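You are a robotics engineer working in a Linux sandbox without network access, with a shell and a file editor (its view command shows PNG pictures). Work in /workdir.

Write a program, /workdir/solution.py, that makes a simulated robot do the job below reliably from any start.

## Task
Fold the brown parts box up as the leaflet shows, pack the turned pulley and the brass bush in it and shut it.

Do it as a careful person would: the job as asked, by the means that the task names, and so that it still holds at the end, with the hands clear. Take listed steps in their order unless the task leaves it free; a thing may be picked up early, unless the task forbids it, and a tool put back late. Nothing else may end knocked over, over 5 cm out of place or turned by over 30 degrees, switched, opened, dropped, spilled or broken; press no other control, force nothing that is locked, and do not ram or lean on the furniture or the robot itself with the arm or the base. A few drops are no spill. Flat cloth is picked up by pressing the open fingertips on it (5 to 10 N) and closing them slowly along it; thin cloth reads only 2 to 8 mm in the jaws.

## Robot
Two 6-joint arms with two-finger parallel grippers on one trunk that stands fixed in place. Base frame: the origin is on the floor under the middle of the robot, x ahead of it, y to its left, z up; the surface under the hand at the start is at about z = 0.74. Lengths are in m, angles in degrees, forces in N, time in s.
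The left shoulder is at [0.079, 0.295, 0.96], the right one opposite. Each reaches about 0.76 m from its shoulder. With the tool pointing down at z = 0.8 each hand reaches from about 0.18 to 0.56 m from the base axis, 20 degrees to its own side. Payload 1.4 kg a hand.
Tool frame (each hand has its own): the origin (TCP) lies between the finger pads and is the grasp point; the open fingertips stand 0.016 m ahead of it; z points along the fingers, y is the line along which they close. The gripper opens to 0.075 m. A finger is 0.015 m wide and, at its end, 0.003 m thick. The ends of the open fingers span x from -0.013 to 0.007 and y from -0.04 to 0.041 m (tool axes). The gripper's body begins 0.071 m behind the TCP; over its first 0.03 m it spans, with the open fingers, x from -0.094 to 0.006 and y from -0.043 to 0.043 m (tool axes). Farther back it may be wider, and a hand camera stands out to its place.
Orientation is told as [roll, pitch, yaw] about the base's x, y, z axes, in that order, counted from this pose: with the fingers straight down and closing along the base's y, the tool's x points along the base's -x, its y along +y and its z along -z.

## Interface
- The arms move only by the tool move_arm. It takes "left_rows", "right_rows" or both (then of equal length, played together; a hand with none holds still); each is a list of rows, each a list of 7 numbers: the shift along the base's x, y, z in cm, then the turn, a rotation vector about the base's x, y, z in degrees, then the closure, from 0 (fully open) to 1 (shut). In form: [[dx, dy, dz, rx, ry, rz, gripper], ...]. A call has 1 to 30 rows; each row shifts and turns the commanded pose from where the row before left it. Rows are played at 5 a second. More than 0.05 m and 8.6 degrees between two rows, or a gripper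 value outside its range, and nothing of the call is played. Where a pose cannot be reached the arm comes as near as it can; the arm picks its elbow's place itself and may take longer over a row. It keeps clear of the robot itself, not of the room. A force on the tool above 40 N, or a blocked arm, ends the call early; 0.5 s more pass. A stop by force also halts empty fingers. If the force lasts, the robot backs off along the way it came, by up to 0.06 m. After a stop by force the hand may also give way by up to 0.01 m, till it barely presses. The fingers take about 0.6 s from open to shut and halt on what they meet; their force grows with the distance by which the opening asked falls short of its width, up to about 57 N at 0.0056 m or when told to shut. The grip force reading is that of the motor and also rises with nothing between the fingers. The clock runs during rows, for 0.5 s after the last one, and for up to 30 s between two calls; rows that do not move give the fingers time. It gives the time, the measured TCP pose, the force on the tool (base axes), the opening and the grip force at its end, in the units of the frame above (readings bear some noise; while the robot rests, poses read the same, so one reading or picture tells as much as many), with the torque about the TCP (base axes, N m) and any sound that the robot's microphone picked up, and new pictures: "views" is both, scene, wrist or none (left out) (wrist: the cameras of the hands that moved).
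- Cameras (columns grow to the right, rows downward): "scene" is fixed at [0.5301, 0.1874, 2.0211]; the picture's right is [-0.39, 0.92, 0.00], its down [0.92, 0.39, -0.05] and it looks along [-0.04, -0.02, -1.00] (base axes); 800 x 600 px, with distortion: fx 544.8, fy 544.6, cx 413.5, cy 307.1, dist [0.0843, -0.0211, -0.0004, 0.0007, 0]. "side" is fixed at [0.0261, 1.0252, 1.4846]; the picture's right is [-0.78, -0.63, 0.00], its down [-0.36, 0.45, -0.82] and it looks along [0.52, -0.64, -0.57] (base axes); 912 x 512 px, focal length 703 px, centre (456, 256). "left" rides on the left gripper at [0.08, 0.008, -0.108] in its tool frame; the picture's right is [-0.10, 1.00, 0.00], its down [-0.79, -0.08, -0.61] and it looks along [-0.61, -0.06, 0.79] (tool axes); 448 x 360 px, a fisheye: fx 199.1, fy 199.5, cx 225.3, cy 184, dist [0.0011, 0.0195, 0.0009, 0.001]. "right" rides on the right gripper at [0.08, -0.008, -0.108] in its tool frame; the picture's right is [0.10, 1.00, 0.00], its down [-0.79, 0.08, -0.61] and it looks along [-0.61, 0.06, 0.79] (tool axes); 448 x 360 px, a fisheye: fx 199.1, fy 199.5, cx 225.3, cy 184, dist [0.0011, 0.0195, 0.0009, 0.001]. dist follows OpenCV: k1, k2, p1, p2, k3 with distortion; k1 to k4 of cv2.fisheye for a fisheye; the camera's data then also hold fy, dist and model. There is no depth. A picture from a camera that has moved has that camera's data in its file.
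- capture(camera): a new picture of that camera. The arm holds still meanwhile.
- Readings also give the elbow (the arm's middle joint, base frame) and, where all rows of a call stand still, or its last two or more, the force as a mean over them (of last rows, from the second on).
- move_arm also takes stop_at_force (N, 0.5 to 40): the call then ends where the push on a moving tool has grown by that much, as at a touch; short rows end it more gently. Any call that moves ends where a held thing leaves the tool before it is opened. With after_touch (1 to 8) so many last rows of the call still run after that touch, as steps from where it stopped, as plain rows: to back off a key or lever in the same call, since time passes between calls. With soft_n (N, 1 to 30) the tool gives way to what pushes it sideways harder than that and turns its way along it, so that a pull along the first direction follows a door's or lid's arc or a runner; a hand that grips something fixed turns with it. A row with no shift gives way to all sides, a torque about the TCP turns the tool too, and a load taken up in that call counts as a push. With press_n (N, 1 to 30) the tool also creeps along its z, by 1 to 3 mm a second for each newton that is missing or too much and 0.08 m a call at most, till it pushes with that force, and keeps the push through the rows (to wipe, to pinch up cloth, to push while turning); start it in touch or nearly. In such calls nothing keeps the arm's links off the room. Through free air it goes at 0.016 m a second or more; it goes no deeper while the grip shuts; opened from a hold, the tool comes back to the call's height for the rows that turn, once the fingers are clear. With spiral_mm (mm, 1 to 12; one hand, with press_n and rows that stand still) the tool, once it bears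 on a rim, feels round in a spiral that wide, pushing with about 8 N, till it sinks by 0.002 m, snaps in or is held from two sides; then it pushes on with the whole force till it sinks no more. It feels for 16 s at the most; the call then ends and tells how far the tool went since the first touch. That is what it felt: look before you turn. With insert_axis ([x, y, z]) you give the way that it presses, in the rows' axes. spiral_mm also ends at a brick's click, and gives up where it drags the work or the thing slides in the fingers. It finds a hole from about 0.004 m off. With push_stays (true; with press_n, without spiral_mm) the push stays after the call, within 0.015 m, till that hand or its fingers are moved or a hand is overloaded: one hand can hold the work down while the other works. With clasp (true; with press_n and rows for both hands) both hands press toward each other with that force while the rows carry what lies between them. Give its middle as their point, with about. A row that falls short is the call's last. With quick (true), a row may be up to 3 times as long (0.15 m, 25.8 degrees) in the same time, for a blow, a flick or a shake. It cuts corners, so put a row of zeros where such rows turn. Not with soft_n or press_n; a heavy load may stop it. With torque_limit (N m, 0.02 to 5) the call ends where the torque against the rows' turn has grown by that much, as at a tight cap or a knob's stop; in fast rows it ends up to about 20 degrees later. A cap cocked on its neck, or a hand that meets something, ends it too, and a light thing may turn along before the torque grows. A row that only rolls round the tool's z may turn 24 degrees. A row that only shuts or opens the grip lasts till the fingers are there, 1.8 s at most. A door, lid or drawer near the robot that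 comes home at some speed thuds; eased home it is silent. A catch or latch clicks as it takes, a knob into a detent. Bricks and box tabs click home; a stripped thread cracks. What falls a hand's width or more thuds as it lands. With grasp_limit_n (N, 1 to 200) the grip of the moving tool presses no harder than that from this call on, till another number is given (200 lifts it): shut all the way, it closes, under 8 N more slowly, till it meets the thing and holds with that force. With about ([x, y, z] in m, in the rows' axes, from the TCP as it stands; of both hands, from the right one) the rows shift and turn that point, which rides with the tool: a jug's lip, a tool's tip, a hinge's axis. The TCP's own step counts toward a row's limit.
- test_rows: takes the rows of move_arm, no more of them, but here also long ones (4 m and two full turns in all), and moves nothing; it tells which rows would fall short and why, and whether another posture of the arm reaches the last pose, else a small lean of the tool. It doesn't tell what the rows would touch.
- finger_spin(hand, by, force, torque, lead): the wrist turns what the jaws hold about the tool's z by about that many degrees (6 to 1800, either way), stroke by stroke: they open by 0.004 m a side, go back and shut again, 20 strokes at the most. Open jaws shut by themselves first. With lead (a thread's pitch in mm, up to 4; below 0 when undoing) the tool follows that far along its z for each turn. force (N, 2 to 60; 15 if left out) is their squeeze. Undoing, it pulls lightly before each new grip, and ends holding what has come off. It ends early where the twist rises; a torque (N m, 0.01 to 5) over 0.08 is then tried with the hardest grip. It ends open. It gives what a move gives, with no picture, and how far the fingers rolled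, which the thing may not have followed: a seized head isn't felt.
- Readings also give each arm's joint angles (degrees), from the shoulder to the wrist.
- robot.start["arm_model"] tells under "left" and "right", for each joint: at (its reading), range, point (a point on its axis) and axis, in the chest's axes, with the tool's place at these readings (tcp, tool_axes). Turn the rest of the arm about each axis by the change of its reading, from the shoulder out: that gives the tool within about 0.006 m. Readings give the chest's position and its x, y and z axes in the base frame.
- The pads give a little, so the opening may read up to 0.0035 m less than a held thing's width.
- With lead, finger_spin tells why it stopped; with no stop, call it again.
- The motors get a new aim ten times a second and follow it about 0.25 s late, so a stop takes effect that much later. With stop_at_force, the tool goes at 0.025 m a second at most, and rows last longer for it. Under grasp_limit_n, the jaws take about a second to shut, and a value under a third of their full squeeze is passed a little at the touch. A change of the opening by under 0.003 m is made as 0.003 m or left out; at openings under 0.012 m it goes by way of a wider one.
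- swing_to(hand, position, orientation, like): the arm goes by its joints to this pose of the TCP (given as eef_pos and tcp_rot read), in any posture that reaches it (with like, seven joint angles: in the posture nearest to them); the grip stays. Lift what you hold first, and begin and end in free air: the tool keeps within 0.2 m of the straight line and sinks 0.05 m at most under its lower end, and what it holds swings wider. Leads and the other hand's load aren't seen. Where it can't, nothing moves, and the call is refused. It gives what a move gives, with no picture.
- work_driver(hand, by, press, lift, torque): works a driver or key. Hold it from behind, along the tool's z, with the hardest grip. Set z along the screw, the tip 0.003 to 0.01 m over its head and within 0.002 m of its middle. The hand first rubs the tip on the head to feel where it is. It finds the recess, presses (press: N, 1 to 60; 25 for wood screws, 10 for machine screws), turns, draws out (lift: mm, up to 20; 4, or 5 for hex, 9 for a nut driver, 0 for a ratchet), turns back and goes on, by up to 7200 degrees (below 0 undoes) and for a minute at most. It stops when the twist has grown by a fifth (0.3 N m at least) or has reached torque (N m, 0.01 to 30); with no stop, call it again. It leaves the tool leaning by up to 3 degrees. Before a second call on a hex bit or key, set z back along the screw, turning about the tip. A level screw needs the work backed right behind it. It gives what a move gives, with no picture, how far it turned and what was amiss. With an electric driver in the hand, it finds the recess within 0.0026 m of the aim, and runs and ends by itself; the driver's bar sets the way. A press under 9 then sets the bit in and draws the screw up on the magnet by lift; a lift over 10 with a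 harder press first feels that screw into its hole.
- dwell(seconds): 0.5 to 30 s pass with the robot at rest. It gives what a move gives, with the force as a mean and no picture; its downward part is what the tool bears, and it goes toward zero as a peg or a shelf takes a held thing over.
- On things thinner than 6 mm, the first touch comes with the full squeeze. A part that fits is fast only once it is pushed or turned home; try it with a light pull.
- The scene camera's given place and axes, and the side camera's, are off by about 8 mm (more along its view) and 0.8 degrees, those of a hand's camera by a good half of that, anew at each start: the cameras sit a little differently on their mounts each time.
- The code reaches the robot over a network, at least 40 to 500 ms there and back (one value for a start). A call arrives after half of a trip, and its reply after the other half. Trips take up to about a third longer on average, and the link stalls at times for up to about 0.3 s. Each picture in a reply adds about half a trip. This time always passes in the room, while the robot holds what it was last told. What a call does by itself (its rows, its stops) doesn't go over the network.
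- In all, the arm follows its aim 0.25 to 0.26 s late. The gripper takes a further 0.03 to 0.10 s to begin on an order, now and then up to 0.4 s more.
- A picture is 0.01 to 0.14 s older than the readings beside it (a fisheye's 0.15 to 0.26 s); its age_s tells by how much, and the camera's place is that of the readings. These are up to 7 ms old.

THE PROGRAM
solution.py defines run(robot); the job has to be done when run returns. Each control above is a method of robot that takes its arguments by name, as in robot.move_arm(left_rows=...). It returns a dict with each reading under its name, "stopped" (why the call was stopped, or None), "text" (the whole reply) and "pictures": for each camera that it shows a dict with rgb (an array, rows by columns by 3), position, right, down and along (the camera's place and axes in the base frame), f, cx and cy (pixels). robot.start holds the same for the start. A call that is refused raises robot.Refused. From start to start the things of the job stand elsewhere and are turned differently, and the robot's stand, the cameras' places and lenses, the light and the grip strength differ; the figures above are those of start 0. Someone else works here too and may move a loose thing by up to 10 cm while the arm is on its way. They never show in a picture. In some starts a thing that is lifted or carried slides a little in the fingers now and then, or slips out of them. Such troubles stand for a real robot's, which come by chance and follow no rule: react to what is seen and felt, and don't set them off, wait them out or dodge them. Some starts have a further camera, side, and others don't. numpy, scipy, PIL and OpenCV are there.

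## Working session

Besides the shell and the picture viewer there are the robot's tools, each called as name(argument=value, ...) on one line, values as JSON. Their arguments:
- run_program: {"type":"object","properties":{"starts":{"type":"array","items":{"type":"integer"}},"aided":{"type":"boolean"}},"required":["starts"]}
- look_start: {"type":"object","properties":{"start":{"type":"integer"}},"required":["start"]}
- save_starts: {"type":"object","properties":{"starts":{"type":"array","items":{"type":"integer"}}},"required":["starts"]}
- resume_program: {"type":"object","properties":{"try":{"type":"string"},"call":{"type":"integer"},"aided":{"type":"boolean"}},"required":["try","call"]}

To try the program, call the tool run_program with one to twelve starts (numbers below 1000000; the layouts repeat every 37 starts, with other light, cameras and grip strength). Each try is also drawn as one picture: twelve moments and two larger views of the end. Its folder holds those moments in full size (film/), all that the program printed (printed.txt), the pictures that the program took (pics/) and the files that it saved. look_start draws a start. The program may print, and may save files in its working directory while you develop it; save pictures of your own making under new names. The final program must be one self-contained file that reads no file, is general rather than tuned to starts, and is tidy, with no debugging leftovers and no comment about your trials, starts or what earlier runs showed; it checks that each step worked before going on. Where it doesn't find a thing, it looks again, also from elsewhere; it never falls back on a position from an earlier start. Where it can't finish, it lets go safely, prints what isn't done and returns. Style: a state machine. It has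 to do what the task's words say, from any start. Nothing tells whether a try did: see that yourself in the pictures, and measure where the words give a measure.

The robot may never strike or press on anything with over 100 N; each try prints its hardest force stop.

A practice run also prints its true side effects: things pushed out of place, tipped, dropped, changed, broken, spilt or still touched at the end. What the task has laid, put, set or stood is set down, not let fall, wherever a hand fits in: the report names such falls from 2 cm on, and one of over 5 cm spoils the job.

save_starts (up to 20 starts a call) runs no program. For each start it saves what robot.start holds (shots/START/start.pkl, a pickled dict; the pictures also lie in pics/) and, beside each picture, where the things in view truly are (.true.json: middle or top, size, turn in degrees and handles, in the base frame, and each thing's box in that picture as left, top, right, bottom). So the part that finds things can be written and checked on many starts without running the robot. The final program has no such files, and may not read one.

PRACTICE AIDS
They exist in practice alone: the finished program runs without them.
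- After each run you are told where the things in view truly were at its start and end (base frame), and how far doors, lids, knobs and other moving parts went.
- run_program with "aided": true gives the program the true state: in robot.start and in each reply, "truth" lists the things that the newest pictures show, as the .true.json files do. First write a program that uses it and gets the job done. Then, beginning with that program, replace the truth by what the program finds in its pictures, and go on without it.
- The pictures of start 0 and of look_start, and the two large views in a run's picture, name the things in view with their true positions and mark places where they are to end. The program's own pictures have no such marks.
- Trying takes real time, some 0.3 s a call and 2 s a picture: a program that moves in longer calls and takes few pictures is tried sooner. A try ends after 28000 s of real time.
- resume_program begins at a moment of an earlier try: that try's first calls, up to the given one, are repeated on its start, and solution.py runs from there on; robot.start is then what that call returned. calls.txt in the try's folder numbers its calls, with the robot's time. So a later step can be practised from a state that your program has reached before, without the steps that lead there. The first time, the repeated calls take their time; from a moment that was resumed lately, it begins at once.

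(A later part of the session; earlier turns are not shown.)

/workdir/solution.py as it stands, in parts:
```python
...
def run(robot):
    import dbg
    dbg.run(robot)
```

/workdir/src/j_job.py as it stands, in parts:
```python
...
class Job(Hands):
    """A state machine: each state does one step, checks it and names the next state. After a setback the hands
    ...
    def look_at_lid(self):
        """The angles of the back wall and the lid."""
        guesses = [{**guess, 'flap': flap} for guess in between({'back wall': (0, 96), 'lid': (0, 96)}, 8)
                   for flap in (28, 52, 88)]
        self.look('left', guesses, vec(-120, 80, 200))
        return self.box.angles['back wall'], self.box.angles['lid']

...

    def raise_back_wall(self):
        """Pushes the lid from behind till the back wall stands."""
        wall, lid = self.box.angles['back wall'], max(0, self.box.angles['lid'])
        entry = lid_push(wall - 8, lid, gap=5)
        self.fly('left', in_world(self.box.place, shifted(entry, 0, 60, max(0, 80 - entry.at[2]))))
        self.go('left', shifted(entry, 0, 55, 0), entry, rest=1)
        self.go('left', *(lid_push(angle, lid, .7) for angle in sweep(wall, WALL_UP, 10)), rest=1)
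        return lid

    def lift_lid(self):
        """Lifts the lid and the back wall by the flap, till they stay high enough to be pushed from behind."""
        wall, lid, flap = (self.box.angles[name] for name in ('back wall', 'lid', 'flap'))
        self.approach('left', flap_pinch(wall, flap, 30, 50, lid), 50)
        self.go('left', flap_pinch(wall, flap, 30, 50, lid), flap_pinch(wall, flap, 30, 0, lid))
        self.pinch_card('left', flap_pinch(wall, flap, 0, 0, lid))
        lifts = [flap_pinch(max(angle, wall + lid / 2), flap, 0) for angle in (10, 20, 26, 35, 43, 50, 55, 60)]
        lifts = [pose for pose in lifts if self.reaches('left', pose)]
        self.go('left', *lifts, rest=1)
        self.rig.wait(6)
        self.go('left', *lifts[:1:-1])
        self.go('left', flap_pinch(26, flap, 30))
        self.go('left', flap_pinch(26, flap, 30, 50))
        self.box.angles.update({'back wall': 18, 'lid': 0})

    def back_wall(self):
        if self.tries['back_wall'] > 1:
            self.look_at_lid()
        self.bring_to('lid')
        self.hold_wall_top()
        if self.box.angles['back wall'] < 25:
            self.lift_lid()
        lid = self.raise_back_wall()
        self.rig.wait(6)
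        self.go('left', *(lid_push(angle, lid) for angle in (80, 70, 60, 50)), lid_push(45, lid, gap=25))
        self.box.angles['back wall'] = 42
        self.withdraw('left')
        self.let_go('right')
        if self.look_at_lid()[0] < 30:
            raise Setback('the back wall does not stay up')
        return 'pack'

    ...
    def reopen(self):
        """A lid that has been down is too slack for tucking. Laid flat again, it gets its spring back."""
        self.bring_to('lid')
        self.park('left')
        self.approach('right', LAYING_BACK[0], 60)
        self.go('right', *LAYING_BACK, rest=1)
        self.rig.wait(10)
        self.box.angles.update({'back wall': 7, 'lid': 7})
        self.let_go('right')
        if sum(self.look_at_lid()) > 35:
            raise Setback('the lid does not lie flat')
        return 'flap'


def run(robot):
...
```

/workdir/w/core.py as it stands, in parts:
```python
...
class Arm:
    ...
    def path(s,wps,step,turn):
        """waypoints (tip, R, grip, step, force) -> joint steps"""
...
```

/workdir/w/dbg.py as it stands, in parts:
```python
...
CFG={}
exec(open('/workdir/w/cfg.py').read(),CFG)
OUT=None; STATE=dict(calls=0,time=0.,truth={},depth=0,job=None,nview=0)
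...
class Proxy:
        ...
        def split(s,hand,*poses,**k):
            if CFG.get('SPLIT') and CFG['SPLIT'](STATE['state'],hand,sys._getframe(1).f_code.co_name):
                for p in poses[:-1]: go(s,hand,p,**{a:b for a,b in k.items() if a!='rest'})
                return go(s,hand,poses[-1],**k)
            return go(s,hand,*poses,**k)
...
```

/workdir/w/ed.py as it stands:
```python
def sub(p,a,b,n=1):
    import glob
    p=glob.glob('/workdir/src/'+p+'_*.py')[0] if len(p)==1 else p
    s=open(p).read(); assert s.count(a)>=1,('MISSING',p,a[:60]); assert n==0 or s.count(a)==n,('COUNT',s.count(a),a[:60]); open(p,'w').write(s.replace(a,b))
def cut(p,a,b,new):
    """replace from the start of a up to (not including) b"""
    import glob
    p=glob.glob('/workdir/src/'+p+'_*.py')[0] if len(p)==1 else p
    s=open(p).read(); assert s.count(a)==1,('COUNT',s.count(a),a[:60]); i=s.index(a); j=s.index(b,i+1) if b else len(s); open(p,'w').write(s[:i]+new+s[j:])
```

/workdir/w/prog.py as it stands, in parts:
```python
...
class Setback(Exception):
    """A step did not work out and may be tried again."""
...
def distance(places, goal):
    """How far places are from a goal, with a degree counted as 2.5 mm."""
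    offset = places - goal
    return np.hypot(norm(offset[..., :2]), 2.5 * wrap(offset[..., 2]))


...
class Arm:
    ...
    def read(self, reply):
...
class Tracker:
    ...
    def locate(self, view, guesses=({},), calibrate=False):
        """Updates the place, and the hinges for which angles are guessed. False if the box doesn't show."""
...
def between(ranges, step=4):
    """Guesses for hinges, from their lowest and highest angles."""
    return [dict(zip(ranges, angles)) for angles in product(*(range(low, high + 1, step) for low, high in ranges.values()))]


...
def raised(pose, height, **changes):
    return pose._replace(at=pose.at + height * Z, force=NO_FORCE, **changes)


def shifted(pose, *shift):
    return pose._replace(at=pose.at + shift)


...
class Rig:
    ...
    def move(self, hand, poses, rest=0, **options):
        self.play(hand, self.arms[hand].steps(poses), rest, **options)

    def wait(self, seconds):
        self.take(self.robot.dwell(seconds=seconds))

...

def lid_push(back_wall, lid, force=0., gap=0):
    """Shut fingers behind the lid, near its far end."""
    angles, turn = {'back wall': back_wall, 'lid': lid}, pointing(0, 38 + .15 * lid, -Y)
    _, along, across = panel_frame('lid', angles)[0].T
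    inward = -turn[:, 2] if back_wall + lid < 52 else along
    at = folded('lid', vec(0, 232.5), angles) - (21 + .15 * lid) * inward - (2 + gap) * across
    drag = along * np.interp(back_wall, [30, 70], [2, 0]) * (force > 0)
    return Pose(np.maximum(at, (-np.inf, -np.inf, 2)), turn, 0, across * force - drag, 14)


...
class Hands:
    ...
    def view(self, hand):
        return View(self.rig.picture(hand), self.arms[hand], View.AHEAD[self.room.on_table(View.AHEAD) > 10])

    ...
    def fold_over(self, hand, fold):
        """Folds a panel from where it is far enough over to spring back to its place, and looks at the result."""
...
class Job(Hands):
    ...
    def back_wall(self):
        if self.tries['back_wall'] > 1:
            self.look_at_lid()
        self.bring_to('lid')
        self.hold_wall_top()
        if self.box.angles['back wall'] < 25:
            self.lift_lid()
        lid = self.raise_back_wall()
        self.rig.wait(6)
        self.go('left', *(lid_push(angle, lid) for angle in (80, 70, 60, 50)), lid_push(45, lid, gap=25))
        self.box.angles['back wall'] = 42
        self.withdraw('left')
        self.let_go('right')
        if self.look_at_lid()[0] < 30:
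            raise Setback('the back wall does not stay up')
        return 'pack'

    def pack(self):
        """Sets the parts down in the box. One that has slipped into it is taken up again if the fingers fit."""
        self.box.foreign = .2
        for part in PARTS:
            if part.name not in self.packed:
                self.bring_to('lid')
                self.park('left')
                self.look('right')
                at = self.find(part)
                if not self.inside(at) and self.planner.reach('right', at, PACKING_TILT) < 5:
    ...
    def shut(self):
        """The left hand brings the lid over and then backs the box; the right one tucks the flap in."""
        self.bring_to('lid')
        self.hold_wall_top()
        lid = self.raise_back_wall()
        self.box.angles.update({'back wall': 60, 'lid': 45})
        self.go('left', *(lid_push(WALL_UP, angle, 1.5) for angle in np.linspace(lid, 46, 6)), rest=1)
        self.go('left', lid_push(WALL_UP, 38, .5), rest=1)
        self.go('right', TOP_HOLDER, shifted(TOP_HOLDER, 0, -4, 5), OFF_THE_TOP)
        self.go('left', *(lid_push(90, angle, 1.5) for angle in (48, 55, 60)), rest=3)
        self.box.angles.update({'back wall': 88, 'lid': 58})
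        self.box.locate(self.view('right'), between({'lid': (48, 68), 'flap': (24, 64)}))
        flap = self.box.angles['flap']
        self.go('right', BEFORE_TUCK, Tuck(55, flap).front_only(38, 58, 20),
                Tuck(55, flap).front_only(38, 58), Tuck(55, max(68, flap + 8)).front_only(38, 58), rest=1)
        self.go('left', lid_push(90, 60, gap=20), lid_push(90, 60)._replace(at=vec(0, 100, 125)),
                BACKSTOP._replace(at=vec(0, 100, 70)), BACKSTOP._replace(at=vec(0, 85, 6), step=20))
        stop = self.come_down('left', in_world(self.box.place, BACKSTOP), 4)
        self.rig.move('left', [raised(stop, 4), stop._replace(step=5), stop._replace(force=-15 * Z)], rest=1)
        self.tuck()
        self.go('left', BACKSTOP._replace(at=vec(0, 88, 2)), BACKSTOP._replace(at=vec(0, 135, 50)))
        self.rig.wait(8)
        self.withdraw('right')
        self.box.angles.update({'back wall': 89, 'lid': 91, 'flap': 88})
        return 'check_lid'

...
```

```bash
cd /workdir; cut -c1-170 runs/104_start18/out.txt
```

```text
 657 1644.7 ===== back_wall
 659 1655.2 locate v1 l OK  m187 c0.05 s0.00 [357.3 -45.1 -1.3] mv [-1.7 -0.5 -0.4] err [-8.7 -1.1 -0.4] | bw5 l8 fl50 | T bw4 l9 fl52
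 662 1666.7 locate v2 r OK  m161 c0.08 s0.00 [358.0 -44.3 -1.0] mv [0.7 0.8 0.3] err [-8.0 -0.3 -0.0]
 665 1673.7 locate v3 l OK  m148 c0.02 s0.00 [358.5 -42.9 -1.1] mv [0.5 1.4 -0.2] err [-7.5 1.1 -0.2]
 672 1697.9 raise_back_wall
 676 1707.7  TRUE raise_back_wall [366.0 -41.0 -0.8]  ls89 rs90 lfe90 lbe87 fw90 wt81 iw98 bw56 l48 fl47 lw101 rw99
 683 1730.3 locate v4 l OK  m187 c0.05 s0.00 [356.6 -41.0 -1.7] mv [-1.9 1.8 -0.5] err [-9.4 -0.0 -0.8] | bw16 l19 fl46 | T bw15 l20 fl47
 683 1730.3 SETBACK the back wall does not stay up @ enter:1737 back_wall:1988
 684 1730.3 TRUE setback   rbe88 bw15 l20
 690 1746.3 ===== back_wall
 692 1750.7 locate v5 l OK  m182 c0.05 s0.00 [357.9 -39.6 -1.6] mv [1.3 1.4 0.1] err [-8.1 1.4 -0.8] | bw17 l18 fl46 | T bw15 l20 fl47
 695 1762.0 locate v6 r OK  m168 c0.07 s0.01 [357.6 -40.8 -1.0] mv [-0.3 -1.2 0.6] err [-8.4 0.2 -0.2]
 698 1769.6 locate v7 l OK  m190 c0.05 s0.00 [358.9 -42.0 -1.1] mv [1.3 -1.2 -0.1] err [-7.1 -1.0 -0.3]
 705 1793.2 raise_back_wall
 709 1802.9  TRUE raise_back_wall [365.0 -39.0 -0.4]  wt89 iw90 bw56 l48 fl43
 716 1825.3 locate v8 l OK  m188 c0.05 s0.00 [355.6 -38.5 -1.8] mv [-3.3 3.4 -0.6] err [-9.4 0.5 -1.2] | bw12 l25 fl40 | T bw15 l20 fl43
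 716 1825.3 SETBACK the back wall does not stay up @ enter:1737 back_wall:1988
 717 1825.3 TRUE setback   fw90 bw15 l20
 723 1840.5 ===== back_wall
 725 1844.9 locate v9 l OK  m168 c0.05 s0.00 [357.4 -38.3 -1.6] mv [1.8 0.2 0.2] err [-7.6 0.7 -1.0] | bw17 l18 fl43 | T bw15 l20 fl43
 728 1856.1 locate v10 r OK  m172 c0.07 s0.00 [357.5 -38.7 -0.8] mv [0.1 -0.4 0.7] err [-7.5 0.3 -0.3]
 731 1863.4 locate v11 l OK  m164 c0.04 s0.00 [357.8 -39.6 -1.0] mv [0.3 -0.9 -0.1] err [-7.2 -1.6 -0.4]
 738 1887.4 raise_back_wall
 742 1897.1  TRUE raise_back_wall [365.0 -35.0 -1.2]  fw90 bw57 l48
 749 1919.5 locate v12 l OK  m181 c0.05 s0.00 [355.8 -34.5 -2.0] mv [-2.0 5.1 -1.0] err [-9.2 0.5 -1.0] | bw14 l23 fl41 | T bw16 l20 fl44
 749 1919.5 SETBACK the back wall does not stay up @ enter:1737 back_wall:1988
 750 1919.5 TRUE setback   fw90 bw16 l20
 750 1919.5 END setbacks {'back_wall': 3} real 221 s cpu 37 s
```

```bash
cd /workdir; cat > /tmp/e.py <<'EOF'
import sys,re; sys.path.insert(0,'/workdir/w')
from ed import *
s=open('/workdir/src/j_job.py').read()
i=s.index("    def raise_back_wall(self):"); j=s.index("    def lift_lid(self):"); k=s.index("    def back_wall(self):")
s=s[:i]+s[j:k]+s[i:j]+s[k:]; open('/workdir/src/j_job.py','w').write(s)
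sub('j',"""        if self.box.angles['back wall'] < 25:
            self.lift_lid()
""","")
sub('j',"""        \"\"\"Pushes the lid from behind till the back wall stands.\"\"\"
""","""        \"\"\"Pushes the lid from behind till the back wall stands.\"\"\"
        if self.box.angles['back wall'] < 25:
            self.lift_lid()
""")
sub('j',"""        if sum(self.look_at_lid()) > 35:
            raise Setback('the lid does not lie flat')
        return 'flap'
""","""        if sum(self.look_at_lid()) > 35:
            raise Setback('the lid does not lie flat')
        self.fold_over('left', FLAP)
        return 'check_lid'
""")
EOF
python3 /tmp/e.py; ./build; cat > w/cfg.py <<'EOF'
TRACE='raise_back_wall tuck fold_over poke carry_box lift_lid'.split()
PEEK='raise_back_wall tuck fold_over lift_lid'.split()
GO=('shut',); PEEKGO=('shut',)
SPLIT=lambda state,hand,f: f in('raise_back_wall',)
CAM='scene'
RESUME='/workdir/runs/103_start18/s_657.pkl'
STATE='check_lid'
MAXSET=0
def patch(dbg):
    import prog
    prog.Job.TRIES=2
EOF
```

```text
(no output)
```

resume_program(try="103_start18", call=657, aided=true)

```text
start 18: the program ran to its end; ended at 1710 s after 29 calls; force stops 1, the hardest at 40 N; side effects: pk box roll is still touched; picture: runs/105_start18/film.png
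truly, at the start (base frame, m): brown parts box middle [0.385, 0.255, 0.741], turned -164.0 degrees; turned pulley middle [0.253, -0.077, 0.748], turned 53.0 degrees; brown parts box inside top [0.385, 0.254, 0.743], turned -164.0 degrees; brass bush middle [0.377, -0.155, 0.749], turned -50.0 degrees; brown parts box right lid wing middle [0.331, 0.053, 0.741], turned to 0.0 degrees (shut 90.0, open 0.0); brown parts box right back ear middle [0.293, 0.138, 0.741], turned to 0.0 degrees (shut 90.0, open 0.0); brown parts box lid flap middle [0.456, 0.008, 0.741], turned to -0.0 degrees (shut 90.0, open 0.0); brown parts box right front ear middle [0.245, 0.306, 0.741], turned to -0.0 degrees (shut 90.0, open 0.0); brown parts box right side middle [0.269, 0.222, 0.741], turned to -0.0 degrees (shut 90.0, open 0.0); brown parts box lid middle [0.434, 0.086, 0.741], turned to -0.0 degrees (shut 90.0, open 0.0); brown parts box front wall middle [0.36, 0.342, 0.741], turned to -0.0 degrees (shut 90.0, open 0.0); brown parts box wall top middle [0.351, 0.373, 0.741], turned to -0.0 degrees (shut 90.0, open 0.0); brown parts box inner wall middle [0.342, 0.404, 0.741], turned to -0.0 degrees (shut 90.0, open 0.0); brown parts box back wall middle [0.41, 0.168, 0.741], turned to -0.0 degrees (shut 90.0, open 0.0); brown parts box left front ear middle [0.476, 0.373, 0.741], turned to -0.0 degrees (shut 90.0, open 0.0); brown parts box left side middle [0.501, 0.289, 0.741], turned to -0.0 degrees (shut 90.0, open 0.0)
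truly, at the end (base frame, m): brown parts box middle [0.366, -0.041, 0.741], turned -1.0 degrees; turned pulley middle [0.324, -0.041, 0.751], turned -23.0 degrees; brown parts box inside top [0.366, -0.039, 0.743], turned -1.0 degrees; brass bush middle [0.389, -0.04, 0.752], turned -65.0 degrees; brown parts box wall top middle [0.365, -0.098, 0.8], turned to 80.9 degrees (shut 90.0, open 0.0); brown parts box front wall middle [0.365, -0.102, 0.771], turned to 90.4 degrees (shut 90.0, open 0.0); brown parts box inner wall middle [0.365, -0.095, 0.772], turned to 98.3 degrees (shut 90.0, open 0.0); brown parts box left front ear middle [0.302, -0.098, 0.771], turned to 90.0 degrees (shut 90.0, open 0.0); brown parts box lid middle [0.368, 0.126, 0.783], turned to 16.3 degrees (shut 90.0, open 0.0); brown parts box lid flap middle [0.369, 0.18, 0.835], turned to 48.2 degrees (shut 90.0, open 0.0); brown parts box left side middle [0.274, -0.039, 0.771], turned to 88.9 degrees (shut 90.0, open 0.0); brown parts box left lid wing middle [0.285, 0.12, 0.802], turned to 101.3 degrees (shut 90.0, open 0.0); brown parts box right side middle [0.457, -0.042, 0.771], turned to 89.7 degrees (shut 90.0, open 0.0); brown parts box right lid wing middle [0.452, 0.118, 0.802], turned to 98.6 degrees (shut 90.0, open 0.0); brown parts box left back ear middle [0.304, 0.02, 0.771], turned to 87.4 degrees (shut 90.0, open 0.0); brown parts box back wall middle [0.367, 0.049, 0.748], turned to 13.5 degrees (shut 90.0, open 0.0)
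truly, parts that move: brown parts box right lid wing turns from 90 (shut) to 0 (open) degrees: 0 at the start, 0 to 98.6 on the way, 98.6 at the end; brown parts box right back ear turns from 90 (shut) to 0 (open) degrees: 0 at the start, 0 to 87.6 on the way, 87.5 at the end; brown parts box lid flap turns from 90 (shut) to 0 (open) degrees: -0 at the start, -0 to 53 on the way, 48.2 at the end; brown parts box right front ear turns from 90 (shut) to 0 (open) degrees: -0 at the start, -0 to -0 on the way, -0 at the end; brown parts box right side turns from 90 (shut) to 0 (open) degrees: -0 at the start, -0 to 89.7 on the way, 89.7 at the end; brown parts box lid turns from 90 (shut) to 0 (open) degrees: -0 at the start, -0 to 30.1 on the way, 16.3 at the end; brown parts box front wall turns from 90 (shut) to 0 (open) degrees: -0 at the start, -0 to 90.5 on the way, 90.4 at the end; brown parts box wall top turns from 90 (shut) to 0 (open) degrees: -0 at the start, -0 to 80.9 on the way, 80.9 at the end
The box is folded, packed and shut.
```

```bash
cd /workdir; cut -c1-150 runs/105_start18/out.txt | awk '/ go /{g=$0; getline; sub(/^ *[0-9]+ +[0-9.]+ +TRUE/,""); sub(/ op .* F /," F",g); print g " |" $0; next} {print}' | cut -c13-190
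```

```text
===== check_lid
locate v1 l OK  m160 c0.04 s0.00 [357.7 -45.4 -1.5] mv [-1.4 -0.9 -0.5] err [-8.3 -1.4 -0.6] | bw6 l7 fl51 | T bw4 l9 fl52
===== shut
locate v2 r OK  m153 c0.08 s0.00 [357.5 -44.5 -1.1] mv [-0.1 0.9 0.4] err [-8.5 -0.5 -0.1]
 go r [0.0 -57.5 61.0] miss [-3.4 -1.1 -2.3] F[1.4 -6.2 24.2] |  [366.0 -44.0 -1.0]  ls89 rs90 lbe88 rbe88 fw90 wt81 iw99 bw4 l9 fl52 lw101 rw99
raise_back_wall
 lift_lid
  locate v3 l OK  m178 c0.02 s0.00 [358.3 -43.1 -1.4] mv [0.7 1.5 -0.3] err [-7.7 0.9 -0.4]
   go l [22.0 242.8 59.6] miss [-2.8 3.1 -5.4] F[0.3 0.2 -0.1] |    lfe90
   go l [22.0 242.8 59.6] miss [-0.6 1.0 -5.6] F[-0.1 -0.3 1.1] |    l8 fl53
   go l [22.0 136.1 178.1] miss [-0.9 1.5 -5.7] F[-2.9 1.5 -2.6] |  [366.0 -42.0 -0.9]  l30 fl42
   go l [22.0 222.1 106.2] miss [-1.2 0.9 -4.5] F[2.3 0.1 1.0] |    l16 fl48
   go l [22.0 222.1 106.2] miss [-1.7 0.2 -4.5] F[1.0 -1.1 0.2] |    
   go l [15.0 233.3 154.4] miss [1.2 0.7 -3.4] F[0.7 -0.1 -0.7] |    
  TRUE lift_lid   
  go l [0.0 273.4 6.3] miss [-3.6 2.5 -3.0] F[-0.0 0.5 0.1] |    
  STOPPED stopped in row 5 (left hand): the force on the tool passed its limit at 40 N (the readings are from after the stop); the command
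SETBACK stopped in row 5 (left hand): the force on the tool passed its limit at 40 N (the readings are from after the stop); the commanded
TRUE setback   bw14
END setbacks {'shut': 1} real 63 s cpu 14 s
```

```bash
cd /workdir; cat > /tmp/e.py <<'EOF'
import sys,re; sys.path.insert(0,'/workdir/w')
from ed import *
sub('f',"np.maximum(at, (-np.inf, -np.inf, 2))","np.maximum(at, (-np.inf, -np.inf, 13))")
sub('j',"BACKSTOP._replace(at=vec(0, 85, 6), step=20))","BACKSTOP._replace(at=vec(0, 85, 14), step=20))")
sub('j',"""BACKSTOP), 4)
        self.rig.move('left', [raised(stop, 4), stop._replace(step=5)""","""BACKSTOP), 9)
        self.rig.move('left', [raised(stop, 7), stop._replace(step=4)""")
EOF
python3 /tmp/e.py; ./build; cat > w/gl <<'EOF'
#!/bin/bash
# compact log of a run folder: w/gl 105_start18 [sed range]
cut -c1-170 /workdir/runs/$1/out.txt | sed -n "${2:-1,\$}p" | awk '/ go /{g=$0; getline; if ($0 !~ /TRUE/) {print g; print; next}; sub(/^ *[0-9]+ +[0-9.]+ +TRUE +/,""); sub(/ op .* F /," F",g); print g " |" $0; next} {print}' | cut -c1-5,13-190
EOF
chmod +x w/gl
```

```text
(no output)
```

resume_program(try="103_start18", call=657, aided=true)

```text
start 18: the program ran to its end; ended at 1794 s after 89 calls; force stops 0; side effects: pk box flap is still touched; picture: runs/106_start18/film.png
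truly, at the start (base frame, m): brown parts box middle [0.385, 0.255, 0.741], turned -164.0 degrees; turned pulley middle [0.253, -0.077, 0.748], turned 53.0 degrees; brown parts box inside top [0.385, 0.254, 0.743], turned -164.0 degrees; brass bush middle [0.377, -0.155, 0.749], turned -50.0 degrees; brown parts box right lid wing middle [0.331, 0.053, 0.741], turned to 0.0 degrees (shut 90.0, open 0.0); brown parts box right back ear middle [0.293, 0.138, 0.741], turned to 0.0 degrees (shut 90.0, open 0.0); brown parts box lid flap middle [0.456, 0.008, 0.741], turned to -0.0 degrees (shut 90.0, open 0.0); brown parts box right front ear middle [0.245, 0.306, 0.741], turned to -0.0 degrees (shut 90.0, open 0.0); brown parts box right side middle [0.269, 0.222, 0.741], turned to -0.0 degrees (shut 90.0, open 0.0); brown parts box lid middle [0.434, 0.086, 0.741], turned to -0.0 degrees (shut 90.0, open 0.0); brown parts box front wall middle [0.36, 0.342, 0.741], turned to -0.0 degrees (shut 90.0, open 0.0); brown parts box wall top middle [0.351, 0.373, 0.741], turned to -0.0 degrees (shut 90.0, open 0.0); brown parts box inner wall middle [0.342, 0.404, 0.741], turned to -0.0 degrees (shut 90.0, open 0.0); brown parts box back wall middle [0.41, 0.168, 0.741], turned to -0.0 degrees (shut 90.0, open 0.0); brown parts box left front ear middle [0.476, 0.373, 0.741], turned to -0.0 degrees (shut 90.0, open 0.0); brown parts box left side middle [0.501, 0.289, 0.741], turned to -0.0 degrees (shut 90.0, open 0.0)
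truly, at the end (base frame, m): brown parts box middle [0.371, -0.113, 0.741], turned -1.0 degrees; turned pulley middle [0.327, -0.128, 0.751], turned -10.0 degrees; brown parts box inside top [0.371, -0.111, 0.743], turned -1.0 degrees; brass bush middle [0.394, -0.11, 0.752], turned -65.0 degrees; brown parts box lid flap middle [0.372, -0.106, 0.87], turned to 6.0 degrees (shut 90.0, open 0.0); brown parts box back wall middle [0.372, -0.028, 0.759], turned to 37.4 degrees (shut 90.0, open 0.0); brown parts box wall top middle [0.371, -0.171, 0.8], turned to 88.3 degrees (shut 90.0, open 0.0); brown parts box lid middle [0.372, -0.046, 0.816], turned to 99.0 degrees (shut 90.0, open 0.0); brown parts box inner wall middle [0.371, -0.168, 0.771], turned to 91.0 degrees (shut 90.0, open 0.0); brown parts box front wall middle [0.371, -0.175, 0.771], turned to 89.5 degrees (shut 90.0, open 0.0); brown parts box left lid wing middle [0.293, -0.061, 0.804], turned to 112.5 degrees (shut 90.0, open 0.0); brown parts box right lid wing middle [0.452, -0.063, 0.804], turned to 110.0 degrees (shut 90.0, open 0.0); brown parts box left front ear middle [0.308, -0.171, 0.771], turned to 89.6 degrees (shut 90.0, open 0.0); brown parts box left back ear middle [0.294, -0.08, 0.771], turned to 150.6 degrees (shut 90.0, open 0.0); brown parts box left side middle [0.279, -0.112, 0.771], turned to 89.0 degrees (shut 90.0, open 0.0); brown parts box right back ear middle [0.451, -0.082, 0.771], turned to 153.6 degrees (shut 90.0, open 0.0)
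truly, parts that move: brown parts box right lid wing turns from 90 (shut) to 0 (open) degrees: 0 at the start, 0 to 127.9 on the way, 110 at the end; brown parts box right back ear turns from 90 (shut) to 0 (open) degrees: 0 at the start, 0 to 162.9 on the way, 153.6 at the end; brown parts box lid flap turns from 90 (shut) to 0 (open) degrees: -0 at the start, -12.6 to 55.5 on the way, 6 at the end; brown parts box right front ear turns from 90 (shut) to 0 (open) degrees: -0 at the start, -0 to -0 on the way, -0 at the end; brown parts box right side turns from 90 (shut) to 0 (open) degrees: -0 at the start, -0 to 91.3 on the way, 88.9 at the end; brown parts box lid turns from 90 (shut) to 0 (open) degrees: -0 at the start, -0 to 127.6 on the way, 99 at the end; brown parts box front wall turns from 90 (shut) to 0 (open) degrees: -0 at the start, -0 to 90.5 on the way, 89.5 at the end; brown parts box wall top turns from 90 (shut) to 0 (open) degrees: -0 at the start, -0 to 88.5 on the way, 88.3 at the end
Stopped at the step "check_lid": the box is not shut.
```

```bash
cd /workdir; w/gl 106_start18 '17,$'
```

```text
 676    TRUE  [366.0 -42.0 -0.8]  l16 fl48
 677    go l [22.0 222.0 106.2] miss [-1.6 0.4 -5.2] F[1.4 -1.4 0.4] |
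 679    go l [15.0 233.1 154.4] miss [-0.2 0.3 -3.8] F[0.5 0.5 -1.3] |
 681   TRUE lift_lid   
 683   go l [0.0 273.4 13.0] miss [-4.5 3.3 -3.9] F[0.5 -0.5 0.3] |
 685   go l [0.0 218.4 13.0] miss [-1.5 2.7 -6.0] F[0.8 0.8 -0.8] |bw14
 687   go l [0.0 212.3 34.5] miss [2.1 -3.2 -2.0] F[0.4 0.6 0.2] |
 689   go l [0.0 202.8 58.8] miss [2.2 -2.5 -1.5] F[0.0 -0.3 -0.8] |bw17 l18
 691   go l [0.0 189.8 81.4] miss [-0.0 -3.0 -4.0] F[-1.0 0.9 -1.5] |bw22 l23
 693   go l [0.0 173.5 101.8] miss [-0.2 -1.6 -5.2] F[-0.3 0.6 -1.9] |bw28 l25
 695   go l [0.0 154.6 119.2] miss [-0.5 0.5 -5.4] F[-0.1 -0.3 -0.7] |bw34 l28
 697   go l [0.0 135.6 132.0] miss [-0.9 1.1 -5.0] F[0.8 1.8 -0.7] |[365.0 -41.0 -0.7]  bw40 l32
 699   go l [0.0 114.9 141.7] miss [-1.9 1.4 -5.7] F[0.4 0.1 -1.7] |bw46 l36
 701   go l [0.0 92.9 148.2] miss [-2.1 1.9 -5.3] F[-2.9 1.8 -0.8] |bw52 l42
 703   go l [0.0 70.2 151.3] miss [-0.8 1.5 -4.5] F[-2.7 1.0 -0.3] |bw56 l48
 705  TRUE raise_back_wall   
 706  go l [0.0 7.0 123.1] miss [-1.0 11.3 19.7] F[-2.1 11.5 10.8] |[367.0 -42.0 -1.3] tilt5 lbe110 wt88 iw91 bw67 l57 rw101
 708  go l [0.0 15.7 131.4] miss [1.2 6.1 7.3] F[-0.7 4.7 3.1] |tilt1 ls90 rs91 lbe119 bw69 lw105 rw105
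 710  go r [0.0 -160.0 70.0] miss [1.9 -0.7 0.5] F[-1.8 0.8 0.4] |lbe121 rbe121 fw90 lw106 rw106
 712  go l [0.0 -8.5 104.1] miss [2.6 -4.8 20.5] F[-0.3 3.5 8.0] |[367.0 -85.0 -1.4]  lbe118 rbe119 bw70 lw109 rw108
 714 locate v4 r OK  m88 c0.04 s0.00 [359.1 -85.6 -2.1] mv [0.2 -42.5 -0.9] err [-7.9 -0.6 -0.7] | l48 fl24 | T l56 fl48
 715  go r [0.0 -30.2 129.2] miss [-2.6 -0.4 -0.5] F[-0.5 -0.8 2.5] |fl53 lw115 rw114
 717  go l [0.0 85.0 14.0] miss [-4.5 5.4 -6.1] F[-0.2 1.2 -0.3] |[369.0 -96.0 -3.2]  lbe112 rbe114 l58 fl56 lw117 rw116
 720 tuck
 721   go r [0.0 -16.0 109.6] miss [2.5 14.4 28.7] F[-1.7 -5.7 11.1] |[371.0 -105.0 -1.3]  ls91 lbe89 rbe89 bw60 l60 fl53 lw102 rw100
 723   go r [0.0 -18.6 98.7] miss [3.1 30.9 27.8] F[-0.6 0.7 8.4] |[372.0 -129.0 -1.5]  lbe102 rbe104 bw26 l85 fl48 lw105 rw104
 725   go r [0.0 -26.7 84.1] miss [2.8 19.5 26.4] F[-0.2 -2.4 9.1] |lbe120 rbe126 l97 fl45 lw123 rw119
 727   go r [0.0 -33.8 70.5] miss [2.6 6.2 21.5] F[-0.1 -8.2 11.8] |rbe140 l112 fl33 lw142 rw127
 729   go r [0.0 -34.1 64.4] miss [2.4 2.0 22.5] F[-0.8 -10.7 12.7] |rbe142 l115 fl35 lw146 rw128
 731   go r [0.0 -34.9 63.5] miss [2.2 -7.0 12.7] F[-1.7 -9.7 9.8] |rbe158 l124 fl22 lw163
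 733   go r [0.0 -37.6 62.5] miss [2.9 -8.5 12.6] F[-0.7 -9.1 13.2] |
 735   go r [0.0 -40.5 61.6] miss [3.0 -8.1 15.0] F[-1.3 -6.3 12.9] |lbe121 rbe158 rw126
 737   go r [0.0 -42.7 61.1] miss [3.5 -6.8 17.6] F[-0.8 -5.8 13.1] |rbe160 fl16 rw125
 739   STOPPED stopped in row 4 (right hand): the held thing left the tool; the commanded pose is now the measured one
 740   go r [0.0 -34.4 62.5] miss [3.8 -15.7 21.9] F[0.7 -4.8 17.5] |ls90 lbe125 rbe162 fl0 lw161 rw123
 742  TRUE tuck   lbe126
 743  go l [0.0 135.0 50.0] miss [1.6 -2.7 -3.5] F[1.6 0.4 -0.1] |lbe131 rbe163 bw25 l126 lw158 rw121
 746 END setbacks {} real 167 s cpu 16 s
```

```bash
cd /workdir; cat > /tmp/e.py <<'EOF'
import sys,re; sys.path.insert(0,'/workdir/w')
from ed import *
sub('f',"""def lid_push(back_wall, lid, force=0., gap=0):
    \"\"\"Shut fingers behind the lid, near its far end.\"\"\"""","""def lid_push(back_wall, lid, force=0., gap=0, lower=0):
    \"\"\"Shut fingers behind the lid, near its far end or lower down.\"\"\"""")
sub('f',"- (21 + .15 * lid) * inward","- (21 + .15 * lid + lower) * inward")
cut('j',"        lid = self.raise_back_wall()\n        self.box.angles.update({'back wall': 60","        flap = self.box.angles['flap']\n        self.go('right', BEFORE_TUCK","""        lid = self.raise_back_wall()
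        self.box.angles.update({'back wall': 60, 'lid': 45})
        if self.tries['shut'] > 1:  # a lid that has been creased before gives way, unless it is pushed near its hinge
            self.go('left', *(lid_push(WALL_UP, lid, 1.5, lower=lower) for lower in (0, 80)), rest=1)
            self.rig.wait(8)
            self.go('left', *(lid_push(WALL_UP, angle, 1.5, lower=lower) for angle, lower in ((20, 78), (28, 40))))
            lid = 34
        self.go('left', *(lid_push(WALL_UP, angle, 1.5) for angle in np.linspace(lid, 46, 6)), rest=1)
        self.go('left', lid_push(WALL_UP, 38, .5), rest=1)
        if self.tip('left')[2] > lid_push(WALL_UP, 38).at[2] + 5:
            raise Setback('the wings have caught on the ears')
        self.go('right', TOP_HOLDER, shifted(TOP_HOLDER, 0, -4, 5), OFF_THE_TOP)
        self.go('left', *(lid_push(90, angle, 1.5) for angle in (48, 55, 60)), rest=3)
        self.box.angles.update({'back wall': 88, 'lid': 58})
        before = self.box.place
        self.box.locate(self.view('right'), between({'lid': (48, 68), 'flap': (24, 64)}))
        if distance(self.box.place, before) > 25:
            raise Setback('the box has slid away')
""")
EOF
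python3 /tmp/e.py; ./build; sed -i "s/^SPLIT=.*/SPLIT=lambda state,hand,f: f in('shut',) and hand=='left'/" w/cfg.py; cat >> w/cfg.py <<'EOF'
def script(job,dbg):
    job.tries['shut']=1
    job.run('check_lid')
EOF
```

```text
(no output)
```

resume_program(try="103_start18", call=657, aided=true)

```text
start 18: the program ran to its end; ended at 1812 s after 101 calls; force stops 0; side effects: none; picture: runs/107_start18/film.png
truly, at the start (base frame, m): brown parts box middle [0.385, 0.255, 0.741], turned -164.0 degrees; turned pulley middle [0.253, -0.077, 0.748], turned 53.0 degrees; brown parts box inside top [0.385, 0.254, 0.743], turned -164.0 degrees; brass bush middle [0.377, -0.155, 0.749], turned -50.0 degrees; brown parts box right lid wing middle [0.331, 0.053, 0.741], turned to 0.0 degrees (shut 90.0, open 0.0); brown parts box right back ear middle [0.293, 0.138, 0.741], turned to 0.0 degrees (shut 90.0, open 0.0); brown parts box lid flap middle [0.456, 0.008, 0.741], turned to -0.0 degrees (shut 90.0, open 0.0); brown parts box right front ear middle [0.245, 0.306, 0.741], turned to -0.0 degrees (shut 90.0, open 0.0); brown parts box right side middle [0.269, 0.222, 0.741], turned to -0.0 degrees (shut 90.0, open 0.0); brown parts box lid middle [0.434, 0.086, 0.741], turned to -0.0 degrees (shut 90.0, open 0.0); brown parts box front wall middle [0.36, 0.342, 0.741], turned to -0.0 degrees (shut 90.0, open 0.0); brown parts box wall top middle [0.351, 0.373, 0.741], turned to -0.0 degrees (shut 90.0, open 0.0); brown parts box inner wall middle [0.342, 0.404, 0.741], turned to -0.0 degrees (shut 90.0, open 0.0); brown parts box back wall middle [0.41, 0.168, 0.741], turned to -0.0 degrees (shut 90.0, open 0.0); brown parts box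 left front ear middle [0.476, 0.373, 0.741], turned to -0.0 degrees (shut 90.0, open 0.0); brown parts box left side middle [0.501, 0.289, 0.741], turned to -0.0 degrees (shut 90.0, open 0.0)
truly, at the end (base frame, m): brown parts box middle [0.366, -0.041, 0.741], turned -1.0 degrees; turned pulley middle [0.324, -0.041, 0.751], turned -23.0 degrees; brown parts box inside top [0.366, -0.039, 0.743], turned -1.0 degrees; brass bush middle [0.389, -0.04, 0.752], turned -66.0 degrees; brown parts box back wall middle [0.367, 0.022, 0.771], turned to 87.8 degrees (shut 90.0, open 0.0); brown parts box wall top middle [0.364, -0.099, 0.8], turned to 85.9 degrees (shut 90.0, open 0.0); brown parts box lid middle [0.366, -0.033, 0.8], turned to 91.7 degrees (shut 90.0, open 0.0); brown parts box left back ear middle [0.304, 0.019, 0.771], turned to 89.5 degrees (shut 90.0, open 0.0); brown parts box right back ear middle [0.429, 0.017, 0.771], turned to 89.5 degrees (shut 90.0, open 0.0); brown parts box lid flap middle [0.365, -0.091, 0.776], turned to 88.1 degrees (shut 90.0, open 0.0); brown parts box inner wall middle [0.365, -0.095, 0.771], turned to 93.4 degrees (shut 90.0, open 0.0); brown parts box front wall middle [0.364, -0.102, 0.771], turned to 89.5 degrees (shut 90.0, open 0.0); brown parts box left front ear middle [0.302, -0.098, 0.771], turned to 89.6 degrees (shut 90.0, open 0.0); brown parts box left lid wing middle [0.283, -0.035, 0.78], turned to 101.0 degrees (shut 90.0, open 0.0); brown parts box right lid wing middle [0.45, -0.038, 0.779], turned to 98.3 degrees (shut 90.0, open 0.0); brown parts box left side middle [0.274, -0.039, 0.771], turned to 89.2 degrees (shut 90.0, open 0.0)
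truly, parts that move: brown parts box right lid wing turns from 90 (shut) to 0 (open) degrees: 0 at the start, 0 to 98.6 on the way, 98.3 at the end; brown parts box right back ear turns from 90 (shut) to 0 (open) degrees: 0 at the start, 0 to 109.6 on the way, 89.5 at the end; brown parts box lid flap turns from 90 (shut) to 0 (open) degrees: -0 at the start, -0 to 101.1 on the way, 88.1 at the end; brown parts box right front ear turns from 90 (shut) to 0 (open) degrees: -0 at the start, -0 to -0 on the way, -0 at the end; brown parts box right side turns from 90 (shut) to 0 (open) degrees: -0 at the start, -0 to 89.7 on the way, 89.6 at the end; brown parts box lid turns from 90 (shut) to 0 (open) degrees: -0 at the start, -0 to 91.7 on the way, 91.7 at the end; brown parts box front wall turns from 90 (shut) to 0 (open) degrees: -0 at the start, -0 to 90.5 on the way, 89.5 at the end; brown parts box wall top turns from 90 (shut) to 0 (open) degrees: -0 at the start, -0 to 85.9 on the way, 85.9 at the end
Stopped at the step "check_lid": the box is not shut.
```

```bash
cd /workdir; w/gl 107_start18 '21,$'
```

```text
 680    TRUE    
 681   TRUE lift_lid   
 683   go l [0.0 218.4 13.0] miss [-1.9 2.4 -5.7] F[2.0 0.6 -1.1] |bw14
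 685   go l [0.0 70.2 151.3] miss [-0.5 0.6 -4.9] F[-2.7 1.4 0.4] |bw57 l48
 687  TRUE raise_back_wall   
 688  go l [0.0 70.2 151.3] miss [0.9 -0.3 -4.2] F[-2.8 1.5 1.0] |
 690  go l [0.0 67.4 71.3] miss [-1.6 0.3 15.2] F[-1.2 6.5 10.3] |lbe92 rbe92 bw64 l57
 693  go l [0.0 63.5 71.0] miss [-1.4 -0.8 14.2] F[-0.7 4.5 9.4] |lbe107 rbe110 bw69 l55
 695  go l [0.0 45.8 104.0] miss [-0.4 0.8 -5.7] F[0.4 0.7 -0.9] |lbe89 rbe89 bw78 l48
 697  go l [0.0 20.5 135.0] miss [0.2 2.1 -8.3] F[-0.4 1.2 -1.3] |bw80
 699  go l [0.0 17.6 132.9] miss [-0.4 3.5 -6.3] F[0.2 1.9 0.9] |
 701  go l [0.0 14.8 130.6] miss [-0.2 3.2 -6.1] F[0.5 1.3 1.5] |l50
 703  go l [0.0 12.1 128.2] miss [-0.0 2.5 -6.0] F[0.7 1.5 0.5] |l52
 705  go l [0.0 9.5 125.7] miss [0.0 2.4 -5.6] F[-0.5 0.6 1.2] |bw81 l54
 707  go l [0.0 7.0 123.1] miss [-0.1 1.8 -5.6] F[0.2 0.5 0.7] |l55
 709  go l [0.0 15.7 131.4] miss [0.0 -1.0 -4.7] F[0.2 0.8 -0.1] |l50
 711  go r [0.0 -160.0 70.0] miss [1.9 -1.6 0.3] F[-1.4 0.4 0.1] |[366.0 -40.0 -1.0]  fw90
 713  go l [0.0 0.9 118.9] miss [-0.3 2.4 -3.7] F[0.5 -1.1 1.6] |bw83 l58
 715  go l [0.0 -5.0 110.4] miss [-0.5 2.3 -2.8] F[1.0 0.6 2.6] |bw84 l63
 717  go l [0.0 -8.5 104.1] miss [-0.4 1.5 -3.6] F[-0.4 -0.2 1.3] |bw85 l67
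 719 locate v4 r OK  m123 c0.00 s0.03 [356.9 -41.8 -1.6] mv [-1.3 1.7 -0.1] err [-9.1 -0.8 -0.5] | l64 fl48 | T l67 fl46
 720  go r [0.0 -30.2 129.2] miss [0.7 0.6 -0.8] F[-0.3 -0.0 0.7] |
 722  go l [0.0 1.5 121.4] miss [3.1 -0.9 -4.0] F[1.2 -1.4 -0.6] |l66 fl48
 724  go l [0.0 100.0 125.0] miss [2.9 -0.2 -5.0] F[2.1 -0.9 -1.1] |fl49
 726  go l [0.0 100.0 70.0] miss [-0.8 -3.1 -2.9] F[-1.8 0.7 0.5] |
 728  go l [0.0 85.0 14.0] miss [-3.8 6.0 -5.7] F[-0.3 -0.4 0.3] |fl50
 731 tuck
 732   go r [0.0 -16.0 109.6] miss [1.3 0.6 0.9] F[-2.0 -4.6 2.6] |bw84 l63 fl99
 734   go r [0.0 -15.9 101.2] miss [1.5 -1.9 0.6] F[-0.8 -3.0 1.9] |l65
 736   go r [0.0 -19.9 89.6] miss [0.6 -6.0 -3.0] F[2.0 -2.7 0.5] |bw86 l72 fl98
 738   go r [0.0 -21.4 80.7] miss [0.1 -6.3 -3.8] F[0.8 -3.4 2.9] |l77 fl100
 740   go r [0.0 -21.7 78.9] miss [-0.2 -4.8 -2.9] F[0.8 -3.1 1.7] |
 742   go r [0.0 -22.5 78.0] miss [0.1 -5.2 -3.6] F[-1.2 -4.0 0.6] |l79 fl96
 744   go r [0.0 -25.1 77.0] miss [0.4 -3.0 -2.9] F[-2.0 -2.6 0.9] |
 746   go r [0.0 -28.1 76.1] miss [-0.7 -1.5 -2.0] F[-2.1 -0.2 2.0] |
 748   go r [0.0 -30.3 75.6] miss [-0.7 0.7 -0.0] F[-1.3 -1.3 2.4] |
 750   go r [0.0 -34.4 62.5] miss [-0.4 1.2 -1.3] F[-1.2 -1.5 4.6] |bw88 l91 fl88
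 752  TRUE tuck   
 753  go l [0.0 88.0 2.0] miss [0.1 -5.9 -1.8] F[2.0 -1.2 1.6] |
 755  go l [0.0 135.0 50.0] miss [3.8 -1.7 -4.1] F[1.6 0.3 -0.4] |
 758 END setbacks {} real 179 s cpu 19 s
```

```bash
cd /workdir
cat > w/cfg_full.py <<'EOF'
TRACE='push_blank carry_box poke fold_over turn_ear pick set_down back_off raise_back_wall tuck seat_tabs'.split()
PEEK='poke turn_ear fold_over raise_back_wall set_down seat_tabs tuck'.split()
GO=('shut',); PEEKGO=('shut',)
CAM='scene'
MAXSET=4
EOF
cp w/cfg_full.py w/cfg.py; ./build; cp -r src /tmp/src_108; timeout 500 python3 w/dry2.py 0 2>&1 | tail -5
```

```text
(no output)
```

```bash
cd /workdir; cat w/dry2.py | head -60; cat w/dryall
```

```text
"""dry run of the program with an ideal fake robot and no vision"""
import sys,pickle,time,traceback; sys.path.insert(0,'/workdir/w')
import prog,geo,numpy as np
from prog import *
class Fake:
    class Refused(Exception): pass
    def __init__(s,i):
        s.start=pickle.load(open(f'/workdir/shots/{i}/start.pkl','rb')); s.t=0; s.n=0; s.pics=0; s.mingap=(999,''); s.job=None; s.cmd={}; s.low={}; s.openings={h:75 for h in HANDS}
    def reply(s,**k):
        r=dict(s.start,stopped=None,text='heard: click, click',time=s.t); s.n+=1
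        for h,a in s.job.arms.items():
            p,R=a.chain(a.aim.joints)[:2]; R=R@DOWN
            r[h+'_eef_pos']=(p+TABLE_TOP)/1e3; r[h+'_tcp_rot']=[atan2(R[2,1],R[2,2]),atan2(-R[2,0],np.hypot(*R[:2,0])),atan2(R[1,0],R[0,0])]
            j=np.zeros(7); j[a.JOINTS]=a.aim.joints; r[h+'_joint angles']=j
            o=a.aim.opening
            if o<2:
                o=2; tip=a.aimed().at
                for f in traceback.walk_stack(None):
                    if f[0].f_code.co_name in('pick','set_down'): o=f[0].f_locals['part'].width
            r[h+'_opening']=o/1e3
        return r
    def move_arm(s,left_rows=None,right_rows=None,**k):
        for rows in left_rows,right_rows:
            if rows is not None:
                rows=np.array(rows); assert 1<=len(rows)<=30 and norm(rows[:,:3]).max()<5 and norm(rows[:,3:6]).max()<8.6 and 0<=rows[:,6].min() and rows[:,6].max()<=1
                n=len(rows)
        B=[]
        for h,rows in ('left',left_rows),('right',right_rows):
            a=s.job.arms[h]; p,R=s.cmd.setdefault(h,a.reading); L=[]
            for row in np.array(rows if rows is not None else [[0.]*7]):
                p,R=p+row[:3]*10,rotation(row[3:6])@R; L.append((p,R))
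            s.cmd[h]=p,R; B.append(a.unfold(*map(np.array,zip(*L)))[1])
            if rows is not None:
                e,a.errors=a.errors,0*a.errors; m=a.posture(*map(np.array,zip(*L)))[2].min(); a.errors=e; lf=s.job.room.gap(B[-1]).min()
                for v,kind in (m,'body'),(lf-5,'leaflet'):
                    if v<-3:
                        w=' '.join([f[0].f_code.co_name+':%d'%f[1] for f in traceback.walk_stack(None) if 'prog' in f[0].f_code.co_filename and f[0].f_code.co_name not in('play','move','go','run','enter','<genexpr>','fly')][:2])
                        s.low[h[0],kind,w]=min(round(v),s.low.get((h[0],kind,w),0))
        g=gap_between(*B).min()
        where=[f[0].f_code.co_name+':%d'%f[1] for f in traceback.walk_stack(None) if 'prog' in f[0].f_code.co_filename and f[0].f_code.co_name not in('play','move','go','run','enter','<genexpr>')][:3]
        if g<s.mingap[0]: s.mingap=(round(g),where)
        if g<22 and 'g' in sys.argv:
            G=norm(B[0][:,:,None]-B[1][:,None])-RADII[:,None]-RADII; print('   gap %.0f'%g,[int(k) for k in np.unravel_index(G.argmin(),G.shape)],len(G),where)
        s.t+=n/5+.9; return s.reply()
    def dwell(s,seconds): s.t+=seconds; return s.reply()
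    def capture(s,camera): s.t+=.6; s.pics+=1; return s.reply()
    def swing_to(s,**k): return s.reply()
def main(i,verbose=False,real=None):
    T=geo.things(i); b=T['brown parts box']; true=np.r_[np.array(b['centre'][:2])*1e3,b['yaw']]
    parts={k:np.array(T[n]['centre'])*(1e3,1e3,0) for k,n in (('pulley','turned pulley'),('bush','brass bush'))}
    r=Fake(i); job=r.job=Job(r); V=[View(r.start['pictures'][k]) for k in ('scene','left','right')]
    draw=job.room.draw; job.room.draw=lambda views,place: draw(V*2,true)
    if real:
        c=[l.split()[0] for l in open(real+'/out.txt') if '===== clear' in l][0]; old=pickle.load(open(real+'/s_%s.pkl'%c,'rb'))[0]
        old.room.draw([v.refresh() for v in old.views],old.box.place); job.room.inside,job.room.apart=old.room.inside,old.room.apart; job.room.draw=lambda *a:None; true=old.box.place
        for h in HANDS: job.arms[h].errors=old.arms[h].errors
    job.view=lambda hand: (r.capture(hand),(lambda v:(setattr(v,'arm',job.arms[hand]),v)[1])(copy(V[1])))[1]
    job.box.search=lambda views:[true]
    def locate(view,guesses=({},),calibrate=False):
        job.box.lessons[view.arm.hand]+=1
#!/bin/bash
cd /workdir; (python3 w/dry2.py $(seq 0 2 36) > /tmp/d1 2>&1 & python3 w/dry2.py $(seq 1 2 35) > /tmp/d2 2>&1; wait; sort -n /tmp/d1 /tmp/d2 | sed -E "s/'//g; s/ +/ /g" | cut -c1-230 | head -${1:-14})
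```

```bash
cd /workdir; sed -n '60,$p' w/dry2.py; time python3 w/dry2.py 0
```

```text
        job.box.lessons[view.arm.hand]+=1
        for n in guesses[0]: job.box.angles.setdefault(n,0)
        return True
    job.box.locate=locate
    job.spot_part=lambda view,part,*a,**k: parts[part.name]
    sd=job.set_down
    def set_down(part,start,end,*a): sd(part,start,end,*a); parts[part.name]=end.at*(1,1,0); info.append('set %s %s'%(part.name[0],np.rint(end.at[:2])))
    job.set_down=set_down; info=[]; cnt=Counter()
    for n in 'push_blank','carry_box':
        def w(*a,f=getattr(job,n),n=n): cnt[n]+=1; f(*a); verbose and print(n,np.rint(job.box.place))
        setattr(job,n,w)
    en=job.enter
    def enter(state):
        if verbose: print(state,round(r.t),r.n,r.mingap); r.mingap=(999,'')
        try: return en(state)
        except Setback as e:
            info.append('SETBACK %s %s @%s'%(state,e,' '.join('%s:%d'%(f.name,f.lineno) for f in traceback.extract_tb(e.__traceback__) if 'prog' in f.filename))); return 'done'
    job.enter=enter; t=time.time()
    import io,contextlib
    with contextlib.redirect_stdout(sys.stdout if verbose else io.StringIO()): job.run()
    bad=[x.replace('enter:','').replace('SETBACK ','') for x in info if 'SETBACK' in x]
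    if r.low: print(i,'LOW',*['%s %s %s %d;'%(*k,v) for k,v in r.low.items()],flush=True)
    if verbose or bad or r.mingap[0]<10 or cnt['push_blank']>6: print(i,np.rint(true),*cnt.values(),'t%d'%r.t,r.mingap if r.mingap[0]<10 else '',*(info if verbose else bad),flush=True)
    if verbose and job.planner: print({k:(np.rint(v),job.planner.shortfall(k,v[None])) for k,v in job.planner.places.items()})
    return job
if __name__=='__main__':
    ids=[int(a) for a in sys.argv[1:] if a.isdigit()]
    reals=[a.split('_') for a in sys.argv[1:] if '_' in a]
    for r_,s in reals: main(int(s)%37,'v' in sys.argv,'/workdir/runs/%03d_start%s'%(int(r_),s))
    for i in ids or (() if reals else range(37)): main(i,'v' in sys.argv)
real	0m16.773s
user	0m16.059s
sys	0m0.906s
```

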